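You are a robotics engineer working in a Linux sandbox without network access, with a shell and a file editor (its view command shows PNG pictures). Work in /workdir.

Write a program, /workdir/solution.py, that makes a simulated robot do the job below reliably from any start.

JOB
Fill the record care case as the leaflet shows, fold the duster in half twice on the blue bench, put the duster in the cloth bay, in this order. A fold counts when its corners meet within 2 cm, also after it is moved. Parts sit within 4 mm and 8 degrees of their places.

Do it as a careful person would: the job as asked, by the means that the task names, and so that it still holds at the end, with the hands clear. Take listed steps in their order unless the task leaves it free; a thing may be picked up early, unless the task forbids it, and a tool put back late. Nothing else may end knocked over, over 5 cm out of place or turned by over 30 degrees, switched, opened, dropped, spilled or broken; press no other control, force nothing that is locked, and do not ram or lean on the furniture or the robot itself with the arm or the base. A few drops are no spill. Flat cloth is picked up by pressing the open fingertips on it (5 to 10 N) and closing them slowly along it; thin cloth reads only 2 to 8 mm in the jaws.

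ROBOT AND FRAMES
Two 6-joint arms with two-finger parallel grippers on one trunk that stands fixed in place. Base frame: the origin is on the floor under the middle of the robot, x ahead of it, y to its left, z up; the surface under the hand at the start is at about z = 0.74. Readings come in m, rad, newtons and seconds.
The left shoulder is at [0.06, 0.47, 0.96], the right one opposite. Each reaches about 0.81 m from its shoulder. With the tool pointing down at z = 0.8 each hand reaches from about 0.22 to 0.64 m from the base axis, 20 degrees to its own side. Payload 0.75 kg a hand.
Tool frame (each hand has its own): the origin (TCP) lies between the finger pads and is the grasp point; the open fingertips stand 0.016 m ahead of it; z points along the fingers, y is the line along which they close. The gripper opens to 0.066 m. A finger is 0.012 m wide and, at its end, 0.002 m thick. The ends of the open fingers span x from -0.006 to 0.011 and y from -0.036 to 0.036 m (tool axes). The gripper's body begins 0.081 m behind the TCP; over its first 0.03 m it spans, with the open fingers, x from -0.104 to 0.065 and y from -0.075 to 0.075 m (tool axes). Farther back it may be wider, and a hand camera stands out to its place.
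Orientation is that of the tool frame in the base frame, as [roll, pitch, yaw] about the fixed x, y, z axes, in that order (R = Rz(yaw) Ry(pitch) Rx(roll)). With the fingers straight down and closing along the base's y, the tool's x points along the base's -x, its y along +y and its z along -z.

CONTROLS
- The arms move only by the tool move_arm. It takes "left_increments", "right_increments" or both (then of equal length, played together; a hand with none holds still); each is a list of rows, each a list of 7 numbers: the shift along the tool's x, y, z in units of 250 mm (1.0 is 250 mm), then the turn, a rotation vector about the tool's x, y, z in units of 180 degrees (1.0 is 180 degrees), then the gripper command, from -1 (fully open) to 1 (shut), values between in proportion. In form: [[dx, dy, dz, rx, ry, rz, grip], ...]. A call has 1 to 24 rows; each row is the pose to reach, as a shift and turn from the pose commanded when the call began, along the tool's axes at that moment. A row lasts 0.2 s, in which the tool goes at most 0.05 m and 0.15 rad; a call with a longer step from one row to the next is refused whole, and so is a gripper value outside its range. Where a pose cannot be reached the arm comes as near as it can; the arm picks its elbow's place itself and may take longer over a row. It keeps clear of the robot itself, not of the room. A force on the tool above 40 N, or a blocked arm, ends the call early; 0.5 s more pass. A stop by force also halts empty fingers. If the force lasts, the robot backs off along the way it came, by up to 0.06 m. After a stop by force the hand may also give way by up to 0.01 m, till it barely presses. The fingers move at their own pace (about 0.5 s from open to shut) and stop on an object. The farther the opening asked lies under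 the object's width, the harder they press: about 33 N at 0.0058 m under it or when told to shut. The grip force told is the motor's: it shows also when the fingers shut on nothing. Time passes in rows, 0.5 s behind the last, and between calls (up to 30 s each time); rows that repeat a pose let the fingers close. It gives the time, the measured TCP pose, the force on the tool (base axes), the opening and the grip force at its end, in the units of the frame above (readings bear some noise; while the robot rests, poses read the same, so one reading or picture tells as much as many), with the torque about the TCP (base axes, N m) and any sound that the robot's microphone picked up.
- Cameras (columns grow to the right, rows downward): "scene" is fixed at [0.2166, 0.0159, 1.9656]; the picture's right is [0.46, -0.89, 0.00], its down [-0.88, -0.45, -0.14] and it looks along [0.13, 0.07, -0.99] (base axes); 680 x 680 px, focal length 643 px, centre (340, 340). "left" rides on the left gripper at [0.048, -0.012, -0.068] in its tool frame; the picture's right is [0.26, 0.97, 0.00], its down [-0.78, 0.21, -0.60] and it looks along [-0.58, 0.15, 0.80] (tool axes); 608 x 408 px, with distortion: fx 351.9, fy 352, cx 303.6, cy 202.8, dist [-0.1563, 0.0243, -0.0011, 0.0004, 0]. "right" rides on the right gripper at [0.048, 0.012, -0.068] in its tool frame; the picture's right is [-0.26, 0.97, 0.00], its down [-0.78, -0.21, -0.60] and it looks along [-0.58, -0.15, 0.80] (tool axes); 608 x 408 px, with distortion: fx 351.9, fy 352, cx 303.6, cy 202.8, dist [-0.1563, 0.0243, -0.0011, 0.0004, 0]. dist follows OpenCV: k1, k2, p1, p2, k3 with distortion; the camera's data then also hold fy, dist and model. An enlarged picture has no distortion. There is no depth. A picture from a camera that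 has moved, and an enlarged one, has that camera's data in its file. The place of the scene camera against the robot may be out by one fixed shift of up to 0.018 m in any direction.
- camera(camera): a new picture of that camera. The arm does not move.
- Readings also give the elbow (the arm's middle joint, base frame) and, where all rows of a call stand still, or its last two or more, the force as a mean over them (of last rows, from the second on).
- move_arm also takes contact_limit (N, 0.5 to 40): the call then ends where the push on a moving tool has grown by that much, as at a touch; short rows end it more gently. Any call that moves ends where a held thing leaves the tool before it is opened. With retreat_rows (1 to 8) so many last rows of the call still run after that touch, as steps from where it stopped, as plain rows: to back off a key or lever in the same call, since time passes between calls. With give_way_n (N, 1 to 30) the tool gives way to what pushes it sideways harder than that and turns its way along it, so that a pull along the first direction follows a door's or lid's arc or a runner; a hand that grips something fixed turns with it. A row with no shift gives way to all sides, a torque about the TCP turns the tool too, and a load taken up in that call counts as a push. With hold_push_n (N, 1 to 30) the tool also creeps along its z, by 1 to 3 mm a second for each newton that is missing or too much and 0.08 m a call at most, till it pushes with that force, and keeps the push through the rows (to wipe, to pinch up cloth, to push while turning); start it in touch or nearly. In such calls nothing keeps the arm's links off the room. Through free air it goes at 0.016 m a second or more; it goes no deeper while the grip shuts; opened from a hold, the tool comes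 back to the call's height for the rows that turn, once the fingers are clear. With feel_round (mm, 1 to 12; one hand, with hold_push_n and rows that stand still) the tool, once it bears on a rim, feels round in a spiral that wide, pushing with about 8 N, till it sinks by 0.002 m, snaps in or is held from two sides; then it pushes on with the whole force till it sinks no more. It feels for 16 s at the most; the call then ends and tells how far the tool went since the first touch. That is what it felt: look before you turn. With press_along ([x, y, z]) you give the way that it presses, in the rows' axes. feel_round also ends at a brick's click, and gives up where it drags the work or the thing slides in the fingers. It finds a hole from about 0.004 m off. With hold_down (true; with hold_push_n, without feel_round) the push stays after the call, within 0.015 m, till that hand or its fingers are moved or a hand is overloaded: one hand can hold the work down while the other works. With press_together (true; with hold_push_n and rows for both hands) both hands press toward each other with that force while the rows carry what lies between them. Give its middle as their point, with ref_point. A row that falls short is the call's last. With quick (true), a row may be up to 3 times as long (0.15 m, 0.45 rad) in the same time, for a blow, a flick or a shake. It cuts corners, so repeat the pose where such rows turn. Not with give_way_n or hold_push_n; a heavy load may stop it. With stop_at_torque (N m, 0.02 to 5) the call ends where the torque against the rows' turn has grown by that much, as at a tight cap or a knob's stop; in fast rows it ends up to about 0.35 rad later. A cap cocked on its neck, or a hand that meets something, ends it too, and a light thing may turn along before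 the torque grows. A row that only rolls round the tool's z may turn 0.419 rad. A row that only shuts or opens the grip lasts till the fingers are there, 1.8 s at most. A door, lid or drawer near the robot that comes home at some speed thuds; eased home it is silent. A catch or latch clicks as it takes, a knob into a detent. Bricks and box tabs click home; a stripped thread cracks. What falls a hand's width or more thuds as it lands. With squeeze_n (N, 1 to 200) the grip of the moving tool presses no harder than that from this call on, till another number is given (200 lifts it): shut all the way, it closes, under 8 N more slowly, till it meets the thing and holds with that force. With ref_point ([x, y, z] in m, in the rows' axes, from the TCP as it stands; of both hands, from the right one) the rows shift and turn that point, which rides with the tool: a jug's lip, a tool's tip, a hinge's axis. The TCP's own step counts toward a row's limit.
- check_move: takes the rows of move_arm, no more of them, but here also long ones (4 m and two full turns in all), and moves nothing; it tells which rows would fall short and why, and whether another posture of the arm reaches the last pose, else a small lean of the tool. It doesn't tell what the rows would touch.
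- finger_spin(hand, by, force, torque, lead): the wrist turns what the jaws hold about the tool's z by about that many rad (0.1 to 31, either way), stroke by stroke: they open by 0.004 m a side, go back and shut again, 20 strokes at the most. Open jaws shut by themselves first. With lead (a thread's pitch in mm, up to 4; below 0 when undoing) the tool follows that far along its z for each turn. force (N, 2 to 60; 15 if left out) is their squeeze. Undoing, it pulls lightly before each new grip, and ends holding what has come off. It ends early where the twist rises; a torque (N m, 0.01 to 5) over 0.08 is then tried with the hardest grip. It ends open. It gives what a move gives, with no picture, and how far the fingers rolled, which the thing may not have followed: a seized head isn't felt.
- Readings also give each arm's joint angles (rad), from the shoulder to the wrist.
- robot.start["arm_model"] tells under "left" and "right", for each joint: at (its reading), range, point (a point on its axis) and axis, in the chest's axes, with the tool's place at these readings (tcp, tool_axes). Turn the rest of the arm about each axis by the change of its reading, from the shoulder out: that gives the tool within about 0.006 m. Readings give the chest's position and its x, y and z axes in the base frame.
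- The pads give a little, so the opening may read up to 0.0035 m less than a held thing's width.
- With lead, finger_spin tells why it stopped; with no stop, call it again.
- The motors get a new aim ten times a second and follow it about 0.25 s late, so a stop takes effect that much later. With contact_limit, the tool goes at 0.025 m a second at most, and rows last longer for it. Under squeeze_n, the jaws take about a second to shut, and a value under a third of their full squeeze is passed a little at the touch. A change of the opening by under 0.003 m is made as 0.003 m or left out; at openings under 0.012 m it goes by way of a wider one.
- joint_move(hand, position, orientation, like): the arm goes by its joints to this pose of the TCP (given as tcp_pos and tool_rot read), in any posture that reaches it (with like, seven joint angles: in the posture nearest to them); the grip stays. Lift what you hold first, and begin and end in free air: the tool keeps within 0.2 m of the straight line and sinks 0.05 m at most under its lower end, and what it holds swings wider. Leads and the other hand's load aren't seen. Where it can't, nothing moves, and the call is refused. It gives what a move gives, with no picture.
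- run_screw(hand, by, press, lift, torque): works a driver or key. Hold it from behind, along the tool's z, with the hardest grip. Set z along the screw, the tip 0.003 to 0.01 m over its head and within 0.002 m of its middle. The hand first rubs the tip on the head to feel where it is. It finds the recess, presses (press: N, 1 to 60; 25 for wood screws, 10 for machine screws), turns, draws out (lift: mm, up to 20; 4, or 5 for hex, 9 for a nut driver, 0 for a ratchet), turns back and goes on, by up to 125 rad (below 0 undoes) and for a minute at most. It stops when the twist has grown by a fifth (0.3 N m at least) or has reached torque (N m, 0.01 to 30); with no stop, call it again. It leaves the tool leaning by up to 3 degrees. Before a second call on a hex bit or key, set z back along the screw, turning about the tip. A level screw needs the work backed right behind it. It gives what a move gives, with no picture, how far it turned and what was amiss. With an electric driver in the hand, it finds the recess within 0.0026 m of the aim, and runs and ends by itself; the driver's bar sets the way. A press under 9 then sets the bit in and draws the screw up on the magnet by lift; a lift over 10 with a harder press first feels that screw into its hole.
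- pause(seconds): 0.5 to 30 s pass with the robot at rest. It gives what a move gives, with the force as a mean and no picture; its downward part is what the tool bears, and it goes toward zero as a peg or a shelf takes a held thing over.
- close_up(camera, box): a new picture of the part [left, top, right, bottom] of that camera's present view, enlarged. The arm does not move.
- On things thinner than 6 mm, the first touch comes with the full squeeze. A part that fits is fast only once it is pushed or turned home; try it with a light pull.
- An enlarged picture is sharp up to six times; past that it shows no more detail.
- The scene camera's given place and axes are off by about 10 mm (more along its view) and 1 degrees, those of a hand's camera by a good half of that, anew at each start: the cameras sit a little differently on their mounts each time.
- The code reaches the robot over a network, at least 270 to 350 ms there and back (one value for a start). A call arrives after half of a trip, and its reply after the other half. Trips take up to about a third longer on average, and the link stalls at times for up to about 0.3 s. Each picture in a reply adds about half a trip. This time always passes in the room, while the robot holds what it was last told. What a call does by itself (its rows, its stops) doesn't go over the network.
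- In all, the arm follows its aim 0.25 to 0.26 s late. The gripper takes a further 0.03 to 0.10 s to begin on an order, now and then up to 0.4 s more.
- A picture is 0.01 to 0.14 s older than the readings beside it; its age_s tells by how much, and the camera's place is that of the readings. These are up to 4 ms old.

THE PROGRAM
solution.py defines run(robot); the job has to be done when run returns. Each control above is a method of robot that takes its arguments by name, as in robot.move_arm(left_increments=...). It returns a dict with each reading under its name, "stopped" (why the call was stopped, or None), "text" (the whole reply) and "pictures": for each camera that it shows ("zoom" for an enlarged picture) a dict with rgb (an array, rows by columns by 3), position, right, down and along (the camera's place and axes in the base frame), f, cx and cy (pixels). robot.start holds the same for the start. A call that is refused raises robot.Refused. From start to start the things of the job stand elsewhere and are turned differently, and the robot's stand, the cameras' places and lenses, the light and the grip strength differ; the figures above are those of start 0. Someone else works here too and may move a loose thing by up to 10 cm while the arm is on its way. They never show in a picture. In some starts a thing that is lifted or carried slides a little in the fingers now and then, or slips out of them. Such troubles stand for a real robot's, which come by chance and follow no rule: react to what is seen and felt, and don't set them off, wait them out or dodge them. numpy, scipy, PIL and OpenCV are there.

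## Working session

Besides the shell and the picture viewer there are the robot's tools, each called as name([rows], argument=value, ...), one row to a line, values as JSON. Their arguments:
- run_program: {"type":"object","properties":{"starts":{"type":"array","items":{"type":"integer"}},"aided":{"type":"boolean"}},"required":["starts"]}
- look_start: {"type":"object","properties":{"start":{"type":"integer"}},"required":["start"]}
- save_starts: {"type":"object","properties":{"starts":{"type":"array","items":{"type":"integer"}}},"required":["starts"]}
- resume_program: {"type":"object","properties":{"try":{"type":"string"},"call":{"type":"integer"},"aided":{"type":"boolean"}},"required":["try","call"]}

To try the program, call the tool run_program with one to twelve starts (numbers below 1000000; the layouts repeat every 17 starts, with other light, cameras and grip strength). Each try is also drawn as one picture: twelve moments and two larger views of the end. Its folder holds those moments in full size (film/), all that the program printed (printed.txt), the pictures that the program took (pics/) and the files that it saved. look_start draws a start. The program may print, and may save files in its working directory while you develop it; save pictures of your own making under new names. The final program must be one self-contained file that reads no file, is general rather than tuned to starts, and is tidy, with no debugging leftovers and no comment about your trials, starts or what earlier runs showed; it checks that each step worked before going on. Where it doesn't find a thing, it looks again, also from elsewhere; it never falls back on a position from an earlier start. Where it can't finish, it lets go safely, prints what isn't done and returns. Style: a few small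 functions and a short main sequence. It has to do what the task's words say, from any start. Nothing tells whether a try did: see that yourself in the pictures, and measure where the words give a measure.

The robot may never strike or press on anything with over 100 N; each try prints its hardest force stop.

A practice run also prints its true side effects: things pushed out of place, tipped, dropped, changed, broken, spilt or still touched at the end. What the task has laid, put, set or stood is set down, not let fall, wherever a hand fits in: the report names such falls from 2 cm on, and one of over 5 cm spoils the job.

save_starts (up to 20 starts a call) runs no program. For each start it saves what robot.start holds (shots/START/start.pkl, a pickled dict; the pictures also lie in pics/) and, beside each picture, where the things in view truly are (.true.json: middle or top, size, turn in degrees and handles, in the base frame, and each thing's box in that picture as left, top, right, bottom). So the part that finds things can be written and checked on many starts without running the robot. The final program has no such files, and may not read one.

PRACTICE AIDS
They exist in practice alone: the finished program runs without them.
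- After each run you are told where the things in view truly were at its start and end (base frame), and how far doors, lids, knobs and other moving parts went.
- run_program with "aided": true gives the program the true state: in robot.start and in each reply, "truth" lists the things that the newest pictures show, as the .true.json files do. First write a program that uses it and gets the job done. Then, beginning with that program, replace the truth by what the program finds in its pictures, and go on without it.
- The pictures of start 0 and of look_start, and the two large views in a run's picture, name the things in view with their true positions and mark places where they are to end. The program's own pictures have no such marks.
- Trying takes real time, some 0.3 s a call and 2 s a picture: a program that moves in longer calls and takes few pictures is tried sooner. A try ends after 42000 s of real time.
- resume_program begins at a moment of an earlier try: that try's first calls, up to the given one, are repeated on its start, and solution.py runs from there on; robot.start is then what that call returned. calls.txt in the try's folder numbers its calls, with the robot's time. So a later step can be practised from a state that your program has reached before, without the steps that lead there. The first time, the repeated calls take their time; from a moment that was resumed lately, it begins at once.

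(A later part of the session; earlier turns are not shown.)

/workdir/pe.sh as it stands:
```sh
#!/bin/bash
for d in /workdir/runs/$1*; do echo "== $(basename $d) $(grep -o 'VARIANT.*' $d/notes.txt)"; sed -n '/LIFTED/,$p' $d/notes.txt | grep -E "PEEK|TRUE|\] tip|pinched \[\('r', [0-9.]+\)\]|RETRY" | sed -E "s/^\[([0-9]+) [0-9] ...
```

```bash
cd /workdir; ./pe.sh 154 | grep -v -E "END|\] tip"; grep -H -E "RETRY|INSPECT" runs/154*/notes.txt | sed -E 's/notes.txt//; s/runs.//; s/; the commanded.*open/ open/' | cut -c1-170
```

```text
== 154_start180 VARIANT 1
343 released [[185,372,2],[-114,367,2],[-114,369,1],[185,371,1]] d [299 299 1 2 299 299] top 0.747
374 PEEK shut [r 1.7 -1 l 2.0 -2] far [169,370] [3,-4] near [-94,371] [-2,1]
390 released [[-109,392,1],[-127,378,3],[-128,379,1],[-126,378,1]] d [23 23 22 2 2 2] top 0.763
413 tip [-15,8,0]
431 pinched [r 2.0]
443 released [[64,156,7],[42,172,9],[42,172,8],[43,173,7]] d [27 27 27 1 2 2] top 0.772
== 154_start186 VARIANT 0
372 released [[180,372,2],[-119,370,1],[-118,372,1],[180,370,1]] d [299 298 2 2 299 298] top 0.748
403 PEEK shut [r 1.6 -2 l 5.6 0] far [165,366] [2,-2] near [-101,371] [0,1]
418 released [[-127,386,1],[-135,378,4],[-137,378,2],[-136,381,1]] d [12 13 10 3 4 3] top 0.764
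438 tip [-8,9,0]
454 pinched [r 1.8]
465 released [[65,155,7],[47,156,10],[48,166,9],[62,166,7]] d [18 20 11 10 18 14] top 0.77
== 154_start187 VARIANT 0
362 released [[180,372,2],[-118,370,1],[-117,372,1],[182,369,1]] d [298 297 4 2 300 299] top 0.748
396 PEEK shut [r 2.2 -1 l 1.8 -2] far [143,387] [28,-22] near [-102,367] [-9,-4]
411 released [[-106,400,1],[-130,373,1],[-174,306,-2],[-175,280,-3]] d [ 36 116 138 80 103 26] top 0.767
== 154_start188 VARIANT 1
342 released [[183,371,2],[-115,371,1],[-116,371,1],[183,370,1]] d [298 299 1 1 298 299] top 0.751
375 PEEK shut [r 2.5 -1 l 2.9 -1] far [166,368] [0,-1] near [-97,375] [-3,-2]
390 released [[-122,385,1],[-130,381,3],[-131,382,2],[-131,379,1]] d [ 9 10 11 2 3 3] top 0.754
410 tip [-9,-1,0]
425 pinched [r 2.9]
436 released [[74,149,7],[72,152,10],[71,155,8],[69,155,7]] d [5 7 8 4 5 2] top 0.759
== 154_start189 VARIANT 1
341 released [[181,374,2],[-117,368,2],[-117,368,1],[180,373,1]] d [298 298 2 1 297 297] top 0.75
374 PEEK shut [r 1.6 0 l 2.2 -1] far [163,372] [1,0] near [-99,369] [-4,-1]
390 released [[-120,370,1],[-130,374,3],[-132,377,2],[-128,371,1]] d [11 14 8 4 4 7] top 0.768
410 tip [-9,10,0]
425 pinched [r 1.7]
436 released [[45,164,7],[55,161,10],[54,172,8],[50,171,7]] d [11 12 9 11 12 4] top 0.774
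== 154_start190 VARIANT 1
333 released [[178,377,2],[-119,372,1],[-119,370,1],[177,375,1]] d [297 297 2 2 296 296] top 0.751
366 PEEK shut [r 1.6 1 l 1.6 -3] far [162,364] [11,-10] near [-101,363] [-20,-14]
382 released [[-133,373,1],[-132,374,2],[-183,274,-8],[-177,258,-6]] d [ 2 111 123 113 125 17] top 0.767
== 154_start191 VARIANT 1
373 released [[183,372,2],[-115,370,2],[-115,372,1],[184,369,1]] d [298 298 3 2 299 299] top 0.747
406 PEEK shut [r 1.7 -1 l 1.5 0] far [166,367] [5,-5] near [-95,373] [-4,0]
422 released [[-129,380,1],[-130,372,2],[-182,232,-16],[-182,229,-16]] d [ 8 158 161 150 153 3] top 0.771
== 154_start192 VARIANT 0
342 released [[181,372,2],[-116,373,1],[-119,371,1],[180,370,1]] d [297 300 2 4 296 299] top 0.749
376 PEEK shut [r 2.0 -1 l 2.3 -1] far [163,360] [2,0] near [-96,374] [-3,1]
392 released [[-125,380,1],[-129,384,3],[-129,387,2],[-130,378,1]] d [6 8 5 3 6 9] top 0.765
412 tip [-17,-2,0]
428 pinched [r 2.7]
439 released [[82,142,7],[79,147,10],[80,147,8],[81,146,7]] d [7 5 4 2 4 2] top 0.763
== 154_start193 VARIANT 0
338 released [[182,377,2],[-117,369,2],[-117,371,1],[183,375,1]] d [299 299 2 2 300 300] top 0.748
371 PEEK shut [r 1.7 1 l 2.9 -2] far [142,374] [21,-12] near [-98,368] [-1,2]
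387 released [[-90,395,1],[-132,384,2],[-133,384,1],[-134,368,1]] d [43 44 52 1 16 16] top 0.761
407 tip [-10,0,0]
423 pinched [r 2.1]
434 released [[96,125,18],[69,154,8],[69,155,7],[64,158,7]] d [41 42 47 1 6 6] top 0.764
== 154_start194 VARIANT 1
460 released [[195,545,2],[-102,551,1],[-104,546,1],[195,542,1]] d [297 299 3 5 297 299] top 0.753
492 PEEK shut [r 1.6 -1 l 1.8 -1] far [175,546] [2,-3] near [-65,554] [-22,-5]
507 released [[-110,572,1],[-103,564,4],[-118,562,3],[-110,573,2]] d [11 13 1 15 12 14] top 0.766
527 tip [-8,9,0]
542 pinched [r 2.1]
554 released [[47,175,7],[35,164,10],[30,179,9],[47,175,7]] d [17 18 0 16 17 18] top 0.772
== 154_start195 VARIANT 0
341 released [[180,374,2],[-118,365,2],[-118,366,1],[181,372,1]] d [298 298 2 1 299 299] top 0.747
374 PEEK shut [r 2.2 -1 l 2.9 -3] far [156,376] [8,-5] near [-101,366] [0,1]
389 released [[-119,390,1],[-131,378,4],[-131,380,2],[-130,378,1]] d [17 16 16 3 3 2] top 0.759
409 tip [-9,2,0]
424 pinched [r 2.5]
435 released [[86,142,7],[74,150,10],[76,151,8],[76,150,7]] d [15 13 13 3 4 1] top 0.764
== 154_start196 VARIANT 0
431 released [[181,372,2],[-117,367,2],[-117,368,1],[182,370,1]] d [298 298 2 1 299 299] top 0.749
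461 PEEK shut [r 2.3 -1 l 3.0 -1] far [145,380] [18,-13] near [-98,369] [0,3]
477 released [[-121,384,1],[-132,379,3],[-131,383,1],[-131,376,1]] d [12 10 13 5 4 7] top 0.757
497 tip [-11,0,0]
513 pinched [r 2.5]
524 released [[95,124,7],[89,132,10],[91,131,8],[90,131,7]] d [10 8 9 3 3 1] top 0.766
154_start180/:[74 195] RETRY sa Retry('the single adapter is not where it was') open 0.0554 ['take', 'g', 'see_part']
154_start186/:[76 192] RETRY sa Retry('stopped in row 16 (right hand): the held thing left the tool open 0.0 ['insert', 'travel', 'follow']
154_start186/:[89 225] INSPECT sa [ 443.5 -224.2  772.1] (1.0, -180.0) m 1.62 was [ 443.5 -224.6  771.8] (0.0, 113.0) true [ 442.4 -224.5  772. ]
154_start186/:[206 518] RETRY rb Retry('the record brush is not where it was') open 0.05 ['take', 'g', 'see_part']
154_start187/:[76 176] RETRY sa Retry('the single adapter cannot go in as it is held') open 0.0367 ['insert']
154_start187/:[92 220] INSPECT sa [ 534.9 -399.4  757.4] (12.0, -176.0) m 1.55 was [ 533.4 -399.6  753.8] (0.0, 31.0) true [ 532.8 -399.8  754. ]
154_start194/:[167 423] RETRY ssp Retry('the spare stylus pod does not go in') open 0.0292 ['insert']
154_start194/:[185 472] INSPECT ssp [ 584.9 -417.4  758.9] (11.0, 145.0) m 1.49 was [ 583.7 -416.9  755.9] (nan, -81.0) true [ 584.  -415.7  756. ]
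154_start194/:[236 597] RETRY ssp Retry('the spare stylus pod does not go in') open 0.0292 ['insert']
154_start194/:[254 647] INSPECT ssp [ 596.1 -513.9  755.8] (89.0, -10.0) m 1.51 was [ 595.5 -512.5  755. ] (89.0, -9.0) true [ 597.  -511.6  755. ]
154_start194/:[274 729] INSPECT ssp [ 562.3 -632.7  755.1] (91.0, -169.0) m 1.48 was [ 561.9 -632.3  755. ] (90.0, -169.0) true [ 563.3 -631.6  755. ]
154_start195/:[108 258] RETRY rw Retry('the record weight is not where it was') open 0.0461 ['take', 'g', 'see_part']
154_start196/:[54 142] RETRY bl Retry('the bubble level is not where it was') open 0.046 ['take', 'g', 'see_part']
154_start196/:[251 634] INSPECT rb [ 342.2 -204.   767.8] (9.0, -99.0) m 1.53 was [ 341.7 -203.8  767.9] (8.0, -87.0) true [ 342.3 -204.1  767. ]
```

```bash
cd /workdir; wc -l src/*.py
```

```text
  117 src/10_geometry.py
  178 src/20_vision.py
  189 src/25_parts.py
  277 src/30_arm.py
  169 src/35_scene.py
  172 src/40_plan.py
  254 src/50_pack.py
  369 src/60_cloth.py
   48 src/70_main.py
 1773 total
```

```bash
cd /workdir; cat src/60_cloth.py
```

```text
# ---------------------------------------------------------------- seeing the duster

SIDE = 0.2995
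HALF = SIDE / 2 + 0.02  # the most that a folded side may measure
Patch = namedtuple("Patch", "area border")  # points all over the duster, and along its edge where that is not hidden


def yellow_patch(view, middle, half, faint=0.5):
    """The duster as the view shows it within half of a point, with what its sheen makes faint; None if it does not."""
    cell = half / 280
    ticks = np.arange(-half, half, cell)
    points = lift(grid(middle[0] + ticks, middle[1] + ticks), middle[2]).reshape(len(ticks), len(ticks), 3)
    pixels = view.project(points)
    yellow, known = -view.tints(pixels)[..., 1], view.shows(pixels)
    _, labels = cv2.connectedComponents(cv2.morphologyEx(((yellow > faint) & known).astype(np.uint8), cv2.MORPH_OPEN, np.ones((3, 3))))
    area = ((np.bincount(labels.ravel(), (yellow > 0.8).ravel()) * cell ** 2 > 0.002)[labels] & (labels > 0)).astype(np.uint8)
    if not area.any():
        return None
    cv2.drawContours(area, cv2.findContours(area, cv2.RETR_EXTERNAL, cv2.CHAIN_APPROX_NONE)[0], -1, 1, -1)
    edge = cv2.morphologyEx(area, cv2.MORPH_GRADIENT, cv2.getStructuringElement(cv2.MORPH_CROSS, (3, 3)))
    return Patch(points[area > 0], points[edge & cv2.erode(known.astype(np.uint8), np.ones((7, 7)), borderValue=0) > 0])


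def beside_case(scene, view):
    """The view with the case and its parts blanked out."""
    view = without(view, scene.places)
    hide(view, apply(scene.case, grid((-1, 1), (-1, 1), (0, 1)) * (*CASE, RIM)))
    return view


def four_corners(patch):
    """Corners of the straight sides that fit a patch, leftward round from the near right; None if a side is hidden."""
    corners = cv2.boxPoints(cv2.minAreaRect(patch.area[:, :2].astype(np.float32))).astype(float)
    around = corners - corners.mean(0)
    corners, points = corners[np.argsort(np.arctan2(around[:, 1], around[:, 0]))], patch.border[:, :2]
    for width in (0.025, 0.012, 0.006):
        lines = []
        for start, end in zip(corners, np.roll(corners, -1, 0)):
            along, length = unit(end - start), np.linalg.norm(end - start)
            s, d = ((points - start) @ [[along[0], -along[1]], [along[1], along[0]]]).T
            side = (np.abs(d) < width) & (s > width) & (s < length - width)
            if side.sum() < 40 or np.ptp(s[side]) < 0.4 * length:
                return None
            dx, dy, x, y = cv2.fitLine(points[side].astype(np.float32) * 1000, cv2.DIST_HUBER, 0, 0.01, 0.001).ravel()
            lines.append(np.cross((x / 1000, y / 1000, 1), (dx, dy, 0)))
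        crossings = np.cross(np.roll(lines, 1, 0), lines)
        corners = crossings[:, :2] / crossings[:, 2:]
    return lift(corners, BENCH)


def overview(scene):
    """A new picture of the fixed camera."""
    view = View(scene.robot.camera(camera="scene")["pictures"]["scene"])
    view.T = scene.whole.T
    return view


def find_duster(scene, view):
    return yellow_patch(beside_case(scene, view), scene.case[:3, 3] + (0.1, 0.3, 0), 0.55)


def see_duster(scene, arm):
    """Its corners as this hand's camera sees them, looking from other sides where that is needed."""
    scene.latest = overview(scene)
    patch = find_duster(scene, scene.latest)
    for attempt, turn in enumerate(TURNS):
        area = patch.area if patch else apply(scene.case, lift(grid((-0.1, 0.2), (0.2, 0.6)), 0))
        middle, size = (area.min(0) + area.max(0)) / 2, np.ptp(area, axis=0).max()
        if view := look_at(scene, arm, middle, 0.25 + 0.75 * size + 0.05 * min(attempt, 2), turn):
            patch = yellow_patch(beside_case(scene, view), middle, 0.6 * size + 0.08)
            if patch and (corners := four_corners(patch)) is not None:
                park(scene, arm)
                return corners
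    raise Unfinished("the duster's outline was not found")


def duster_moved(scene):
    """Whether the fixed camera now shows it where the bench was bare, or bare bench where it was."""
    views = scene.latest, overview(scene)
    patches = [find_duster(scene, view) for view in views]
    return any(patch and shows_bench(view, patch.area[None, ::3]).mean() > 0.02 for patch, view in zip(patches, views[::-1]))


def spans(corners):
    """Its two lengths away from the robot and its two lengths across."""
    return np.linalg.norm(corners[[[1, 2], [3, 2]]] - corners[[[0, 3], [0, 1]]], axis=-1)


def edge_touch(corners, side, inset):
    """The touch inside the middle of a side, heading inward; the sides are right, far, left and near."""
    start, end = corners[side], corners[(side + 1) % 4]
    inward = np.cross((0, 0, 1), unit(end - start))
    return np.r_[(start + end) / 2 + inset * inward, bearing(inward), 0, 0]


# ---------------------------------------------------------------- handling cloth
# A touch is where the fingertips are, their heading, and how they lean ahead and to the left (as tangents).

def touch_at(frame, x, y, z, yaw, ahead=0, left=0):
    return np.r_[apply(frame, (x, y, z)), heading(frame) + yaw, ahead, left]


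def touching(touch):
    """The tool pose for a touch."""
    ahead, left = flat(0, 0, 0, touch[3])[:3, :2].T
    z = unit(touch[4] * ahead + touch[5] * left - (0, 0, 1))
    y, T = unit(left - z * (left @ z)), np.eye(4)
    T[:3, :3] = np.c_[np.cross(y, z), y, z]
    return raised(pose(touch[:3]) @ T, 0.0085 * abs(T[2, 0])) @ pose(-PAD)


def present_touch(arm, near):
    """The touch of a hand as it stands, with its heading counted near to this angle."""
    T = arm.T
    yaw = bearing(T[:3, 1] - T[:3, 2] * T[2, 1] / T[2, 2]) - QUARTER_TURN
    lean = apply(flat(0, 0, 0, -yaw), T[:3, 2] / -T[2, 2])[:2]
    return np.r_[apply(raised(T, -0.0085 * abs(T[2, 0])), PAD), near + (yaw - near + np.pi) % (2 * np.pi) - np.pi, lean]


def reaching(arm, touch, level):
    """That pose, leaning farther where the arm's reach needs it; level turns the hand so that it need not roll."""
    out = unit(apply(flat(0, 0, 0, -touch[3]), touch[:3] - arm.foot[:3, 3])[:2])
    against = min(out @ unit(touch[4:]), 0) * min(np.linalg.norm(touch[4:]) / 0.3, 1)
    more = (np.arctan(out[1] / out[0]), np.sign(out[0]), 0) if level else (0, *unit(out - against * unit(touch[4:])))
    for lean in np.tan(np.arange(0, 1.25, 0.01)):
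        T = touching(touch + lean * np.r_[0, 0, 0, more])
        if arm.joints(T)[2] > 0.7 and arm.joints(T)[1] < 1.15:
            return T
    raise Unfinished("the duster is out of the %s hand's reach" % arm.side)


def joint_paths(routes, step, level=False):
    """Each arm's way along its route of touches, all in step."""
    legs = [np.linalg.norm(np.diff(route, axis=0) * np.repeat([1, 0.15], 3), axis=1) for route in routes.values()]
    marks = np.r_[0, np.cumsum(np.max(legs, axis=0))]
    ticks = np.linspace(0, marks[-1], int(marks[-1] / step) + 2)[1:]
    between = {arm: np.transpose([np.interp(ticks, marks, column) for column in np.transpose(route)]) for arm, route in routes.items()}
    return {arm: [arm.joints(reaching(arm, touch, level)) for touch in touches] for arm, touches in between.items()}


def pushing(aim, push):
    """The joint aim with as much on top as makes the soft joints press straight down by push newtons."""
    levers = [forward(aim)[2, 3] - forward(aim + step)[2, 3] for step in 1e-4 * np.eye(6)]
    return aim + push * GIVE * levers / 1e-4


def press(scene, touches, opening, pushes):
    """Press the open fingertips on the cloth; gives the joint aims that keep them so."""
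    poses, aims = {arm: reaching(arm, touch, True) for arm, touch in touches.items()}, {}
    if any(hand_room(scene, T, opening, None) < 0.001 for T in poses.values()):
        raise Unfinished("there is no room for the hand at the duster")
    for (arm, T), push in zip(poses.items(), pushes):
        arm.grip = opening
        travel(scene, arm, raised(T, 0.04))
        down = arm.leads([arm.joints(raised(T, height)) for height in np.linspace(0.036, 0, 13)], False)
        aims[arm] = down + [pushing(down[-1], push * share) for share in (0.5, 1, 1, 1)]
    if duster_moved(scene):
        raise Retry("the duster is not where it was")
    play(aims)
    return {arm: rows[-1] for arm, rows in aims.items()}


def set_jaws(aims, opening):
    """Take the jaws to this opening at these aims. Cloth that shifts in them can end a call early."""
    for arm in aims:
        arm.grip = opening
    for _ in range(2):
        with suppress(Retry):
            return play({arm: [aim] for arm, aim in aims.items()})


def holds_cloth(arm):
    return arm.grip == 0 and arm.opening > 0.0008


def carry(routes, step=0.015):
    """Take the pinched cloth from where the hands are along their routes."""
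    paths = joint_paths({arm: [present_touch(arm, route[0][3]), *route] for arm, route in routes.items()}, step)
    for _ in range(4):
        try:
            play({arm: arm.leads(path, True) for arm, path in paths.items()})
            paths = None
        except Retry:
            done = sum(np.linalg.norm(np.array(path) - arm.q, axis=1) for arm, path in paths.items()).argmin()
            paths = {arm: path[done:] for arm, path in paths.items()}
        if not all(map(holds_cloth, routes)):
            raise Retry("the duster is not in the jaws")
        if not paths:
            return
    raise Retry("an arm is held up")


def pinch(scene, touches, opening, pushes, creep=0):
    """Press on the cloth, shut the jaws slowly along it while the touches creep by so much, and lift the tips clear."""
    aims = press(scene, touches, opening, pushes)
    ways = {arm: arm.joints(reaching(arm, touch + creep, True)) - arm.joints(reaching(arm, touch, True)) for arm, touch in touches.items()}
    for share in [*np.linspace(0.1, 1, 10), 1]:
        set_jaws({arm: aim + share * ways[arm] for arm, aim in aims.items()}, opening * (1 - share))
    carry({arm: [present_touch(arm, touch[3]) + (0, 0, 0.01, 0, 0, 0)] for arm, touch in touches.items()}, 0.004)


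def release(scene, arms):
    """Open the jaws slowly where they are, and take the hands away."""
    aims = {arm: backward(inv(arm.shoulder) @ arm.aim) for arm in arms if arm.grip == 0}
    for opening in (0.008, 0.014, 0.02):
        set_jaws(aims, opening)
    for arm in arms:
        persist(arm.follow, arm.line(arm.T, raised(arm.T, 0.04), 0.006))
    for arm in arms:
        park(scene, arm)


def slide(scene, arm, start, goal):
    """Pull the cloth over the bench under the open fingertips."""
    press(scene, {arm: start}, OPEN, [5])
    path = [arm.q] + joint_paths({arm: [start, goal]}, 0.008, True)[arm]
    ways = np.clip(np.diff(path, axis=0) / 0.0012, -1, 1)
    ways[:, 1] = 1
    aims = [pushing(arm.lead(q, way), 5) for q, way in zip(path[1:], ways)]
    play({arm: aims + aims[-1:]})
    release(scene, [arm])


# ---------------------------------------------------------------- folding the duster
# Both hands pinch the ends of the fold line and lift it, so that the halves hang side by side. They are laid down
# trailing, as a layer that is pushed keeps a wave; the second time they are drawn up over the bench's edge.
# The routes are the right hand's touches: in the folding frame for the folds, in the case's frame into the bay.

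SPREAD = np.array([0.17, 0.19])  # the middle of the duster before it is folded
Fold = namedtuple("Fold", "insets nearer leans opening pushes route")
FIRST_FOLD = Fold(insets=(0.01, 0.012), nearer=(0.001, 0.001), leans=(0.45, 0), opening=0.04, pushes=(14, 14), route=[
    (0.14, 0.065, 0.16, 1.27, 0.5, 0), (0.108, 0.095, 0.16, 0.97, 0.5, 0), (0.073, 0.145, 0.16, 0.67, 0.5, 0),
    (0.03, 0.216, 0.147, 0.3, 0.4, 0.1), (0.032, 0.178, 0.125, 0.23, 0.3, 0.1), (0.035, 0.135, 0.095, 0.15, 0.2, 0.1),
    (0.037, 0.098, 0.06, 0.09, 0.1, 0.1), (0.04, 0.069, 0.025, 0.05, 0.1, 0.1), (0.04, 0.049, 0.004, 0.02, 0.1, 0.1)])
SECOND_FOLD = Fold(insets=(0.0145, 0.011), nearer=(0.002, 0.0015), leans=(0.5, -0.25), opening=0.045, pushes=(25, 27), route=[
    (-0.03, 0.061, 0.15, QUARTER_TURN, 0.5, 0.2), (-0.03, 0.061, 0.04, QUARTER_TURN, 0.5, 0.4),
    (0.02, 0.061, 0.012, QUARTER_TURN, 0.5, 0.3), (0.15, 0.061, 0.005, QUARTER_TURN, 0.5, 0.3)])
INTO_BAY = [
    (0.04, 0.222, 0.052, 0.68, 0.3, 0.3), (0.066, 0.172, 0.052, 0.3, 0.3, 0.3), (0.05, 0.13, 0.042, -0.08, 0.3, 0.2),
    (0, 0.086, 0.024, -0.45, 0.3, 0.2), (-0.056, 0.026, 0.014, -0.62, 0.3, 0.2)]


def folding_frame(scene, left, right):
    """A frame on the bench's near edge, between the arms and clear of the case's left wall."""
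    leftmost = apply(scene.case, lift(outline(CASE, 0, 0.01)[0], 0))[:, 1].max()
    return flat(scene.edge, max(leftmost, (left.foot + right.foot)[1, 3] / 2 + 0.02), BENCH)


def next_pull(frame, corners):
    """The pull by one side that the open duster needs to lie flat and square where both hands reach it, if any."""
    slack, off = SIDE - spans(corners).min(1), SPREAD - apply(inv(frame), corners.mean(0))[:2]
    askew = abs(edge_touch(corners, 0, 0)[3] - QUARTER_TURN)
    if slack.max() < 0.011 and np.abs(off).max() < 0.015 and askew < 0.08:
        return None
    axis = slack.argmax() if slack.max() > 0.011 else np.abs(off).argmax()
    outward = np.eye(2)[axis] * np.sign(off[axis])
    start = edge_touch(corners, int(np.round(bearing(outward) / QUARTER_TURN) + 1) % 4, 0.04)
    goal = touch_at(frame, *SPREAD + (SIDE / 2 - 0.04) * outward, 0, bearing(-outward))
    goal[:2] += outward * max(slack[axis] + 0.005 - (goal - start)[:2] @ outward, 0)
    for touch in (start, goal):
        touch[3] = (touch[3] + 0.75 * np.pi) % np.pi - 0.75 * np.pi
    return start, goal


def fold(scene, left, right, corners, way):
    """Fold the duster along the line from the middle of its right side to the middle of its left side."""
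    for inset in way.insets[0] + np.arange(0, 0.013, 0.002):
        touch = edge_touch(corners, 0, inset) + (-way.nearer[0], 0, 0, 0, way.leans[0], 0)
        if hand_room(scene, reaching(right, touch, True), way.opening, None) > 0.001:
            break
    touches = {right: touch, left: np.r_[edge_touch(corners, 2, way.insets[1])[:3] - (way.nearer[1], 0, 0), touch[3], way.leans[1], 0]}
    pinch(scene, touches, way.opening, way.pushes)
    lifted = {arm: present_touch(arm, QUARTER_TURN) + (0, 0, 0.15, 0, 0, 0) for arm in touches}
    carry({arm: [touch] for arm, touch in lifted.items()})
    for arm, touch in lifted.items():
        arm.trim = arm.trim + arm.joints(reaching(arm, touch, False)) - arm.q
    width = np.linalg.norm((lifted[left] - lifted[right])[:2]) + 0.004
    route = [touch_at(folding_frame(scene, left, right), *touch) for touch in way.route]
    carry({right: route, left: [touch + (width * np.cos(touch[3]), width * np.sin(touch[3]), 0, 0, way.leans[1] - touch[4], 0) for touch in route]})
    release(scene, [left, right])


def fold_twice(scene, arms):
    """Look at the duster and take the next step with it, till it lies folded in four."""
    left, right = arms
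    for _ in range(16):
        corners = see_duster(scene, left)
        lengths = spans(corners).max(1)
        folded = lengths < 0.7 * SIDE
        if (lengths[folded] > HALF).any():
            raise Unfinished("the duster's corners do not meet")
        if folded.all():
            return
        try:
            if folded.any():
                fold(scene, left, right, corners, SECOND_FOLD)
            elif pull := next_pull(folding_frame(scene, left, right), corners):
                slide(scene, left, *pull)
            else:
                fold(scene, left, right, corners, FIRST_FOLD)
        except Retry:
            release(scene, arms)
    raise Unfinished("the duster could not be folded")


# ---------------------------------------------------------------- putting the duster in its bay

def corner_tip(scene, arm, guess, inward):
    """Where a corner's tip is, from two close views, as it may stand up."""
    crossings, points = [], []
    for turn in (-0.6, 0.4):
        view = look_at(scene, arm, guess + 0.01 * inward, 0.18, turn)
        patch = view and yellow_patch(beside_case(scene, view), guess + 0.03 * inward, 0.07)
        if patch is None:
            raise Retry("the duster's corner is not where it was")
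        depths = patch.area @ inward
        points.append(patch.area[depths < depths.min() + 0.001].mean(0))
        ray = unit(points[-1] - view.T[:3, 3])
        crossings.append(np.eye(3) - np.outer(ray, ray))
    return np.r_[np.linalg.solve(sum(crossings), sum(map(np.dot, crossings, points)))[:2], BENCH]


def draw_in(scene, arm, bite):
    """Take the closed corner, where all layers join, and draw the duster in a curve over the wall into the bay.

    One finger holds the layers down; the other, a little lower, sweeps the tip up against it.
    A small bite takes all layers, where a large one would take only the upper two.
    """
    corners = see_duster(scene, arm)
    inward = unit(corners[3] - corners[1])
    ahead, tip = np.cross(inward, (0, 0, 1)), corner_tip(scene, arm, corners[1], inward)
    opening = bite + 0.005
    touch = np.r_[tip + (bite - opening / 2) * inward + 0.007 * ahead, bearing(ahead), 0.2, 0.05]
    pinch(scene, {arm: touch}, opening, [20], np.r_[(opening / 2 + 0.002) * inward, 0, 0, 0.07])
    carry({arm: [touch_at(scene.case, *touch) for touch in INTO_BAY]}, 0.01)


def in_bay(scene, arm):
    """Whether the hand's camera shows the duster inside the bay, no larger than a neat quarter."""
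    middle = apply(scene.case, (*BAY[0], FLOOR + 0.004))
    view = look_at(scene, arm, middle + (0, 0.03, 0), 0.42, 0)
    patch = view and yellow_patch(without(view, scene.places), middle, 0.2, faint=0.65)
    park(scene, arm)
    if patch is None:
        return False
    size = cv2.minAreaRect(patch.area[:, :2].astype(np.float32))[1]
    return within(BAY, apply(inv(scene.case), patch.area)).min() > -0.012 and max(size) < HALF


def stow(scene, arms):
    """Lay the folded duster in the bay, and see that all is in its place."""
    right = arms[1]
    for bite in (0.02, 0.023, 0.026, 0.03):
        survey(scene, arms)
        try:
            draw_in(scene, right, bite)
            break
        except Retry:
            continue
        finally:
            release(scene, [right])
    survey(scene, arms)
    if not in_bay(scene, right):
        raise Unfinished("the duster does not lie folded in its bay")
    for part in PARTS:
        if not scene.seated(part):
            raise Unfinished("the %s has left its pocket" % part.name)
```

```bash
cd /workdir; cat src/70_main.py; cat e67.py; cat e41.py; cat e69.py; cat build.sh
```

```text
# ---------------------------------------------------------------- the job

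def get_ready(robot, arms):
    """Clear the fixed camera's view, find the case, and calibrate both arms on it."""
    eye = robot.start["pictures"]["scene"]["position"]
    for poses in zip(*[parking_poses(arm, eye) for arm in arms]):
        for arm, T in zip(arms, poses):
            arm.parking = T
            persist(arm.swing_aside)
        with suppress(Unfinished):
            scene = Scene(robot)
            break
    else:
        raise Unfinished("the case was not found")
    for arm in arms:
        calibrate(arm, scene.case)
        persist(arm.swing_aside)
    return scene


def give_up(arm):
    """Set down what the hand holds, let go and lift the hand clear."""
    def rows(heights):
        return {arm.side + "_increments": [arm.row(raised(arm.aim, height)) for height in heights]}

    with suppress(arm.robot.Refused):
        if arm.grip == 0:
            arm.robot.move_arm(**rows(np.linspace(-0.01, -0.24, 24)), contact_limit=15)
            arm.grip = min(arm.opening + 2 * EASE + 0.004, OPEN)
            arm.robot.move_arm(**rows([0, 0, 0]))
        if arm.T[2, 3] < SAFE:
            arm.robot.move_arm(**rows(np.linspace(0.01, 0.12, 12)))


def run(robot):
    arms = [Arm(robot, "left"), Arm(robot, "right")]
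    steps = {"fill the case": pack, "fold the duster twice": fold_twice, "put the duster in its bay": stow}
    try:
        scene = get_ready(robot, arms)
        for name, step in list(steps.items()):
            step(scene, arms)
            del steps[name]
    except (Unfinished, Retry, robot.Refused) as trouble:
        for arm in arms:
            give_up(arm)
        print("Stopped: %s. Not done: %s." % (trouble, "; ".join(steps)))

SECOND_FOLD=SECOND_FOLD._replace(pushes=(25,14))
def brief(S,label,*arms):
    S.zoom(apply(S.case,(0.03,0.3,0)),0.18); c=apply(inv(S.case),truth_corners(S.robot,S))[:,:2]
    for a in arms: a.look()
    note('PEEK',label,[(a.side[0],mm(a.opening).item(),round(a.force[2].item())) for a in arms],'far',mi(c[0]),mi(c[3]-c[0]),'near',mi(c[1]),mi(c[2]-c[1]))
_pinch=pinch
def jaws(aims,openings):
    for arm,o in zip(aims,openings): arm.grip=o
    for _ in range(2):
        with suppress(Retry): return play({arm: [aim] for arm, aim in aims.items()})
def pinch(scene,touches,opening,pushes,creep=0):
    if opening<0.042: return _pinch(scene,touches,opening,pushes,creep)
    right,left=touches; v=1
    aims=press(scene,touches,opening,pushes)
    steps=[(k,0) for k in range(1,6)]+[(5,k) for k in range(1,6)]+[(k,k) for k in (6,7,8,9,10,10)]
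    for s in steps:
        jaws(aims,opening*(1-np.array(s[::-1] if v else s)/10))
        if s in((5,0),(5,5)): brief(scene,str(s),right,left)
    carry({arm: [present_touch(arm, touch[3]) + (0, 0, 0.01, 0, 0, 0)] for arm, touch in touches.items()}, 0.004)
    note('pinched',[(a.side[0],mm(a.opening).item()) for a in touches]); brief(scene,'shut',right,left)
def _ft(S,arms):
    global SECOND_FOLD
    SECOND_FOLD=SECOND_FOLD._replace(insets=[(0.0145,0.011),(0.0115,0.011)][variant(2)])
wrap('fold_twice',before=_ft)
wrap('stow',lambda r,S,arms: note('DONE'))
run=harness(run)
wrap('stow',lambda r,S,arms: note('DONE'))
run=harness(run)

SECOND_FOLD=SECOND_FOLD._replace(pushes=(25,14))
def brief(S,label,*arms):
    S.zoom(apply(S.case,(0.03,0.3,0)),0.18); c=apply(inv(S.case),truth_corners(S.robot,S))[:,:2]
    for a in arms: a.look()
    note('PEEK',label,[(a.side[0],mm(a.opening).item(),round(a.force[2].item())) for a in arms],'far',mi(c[0]),mi(c[3]-c[0]),'near',mi(c[1]),mi(c[2]-c[1]))
wrap('pinch',lambda r,S,t,o,p,c=0: o>0.042 and brief(S,'shut',*t))
def _ft(S,arms):
    global SECOND_FOLD
    SECOND_FOLD=SECOND_FOLD._replace(insets=[(0.0145,0.0197),(0.0145,0.0045)][variant(2)])
wrap('fold_twice',before=_ft)
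wrap('stow',lambda r,S,arms: note('DONE'))
run=harness(run)
#!/bin/bash
# build.sh [experiment.py] : src -> solution.py (with the harness if an experiment is named)
cd /workdir; python3 idx.py; cat src/*.py > core.py
if [ -n "$1" ]; then cat core.py dev.py "$@" > solution.py; else cp core.py solution.py; fi
python3 -m py_compile solution.py
```

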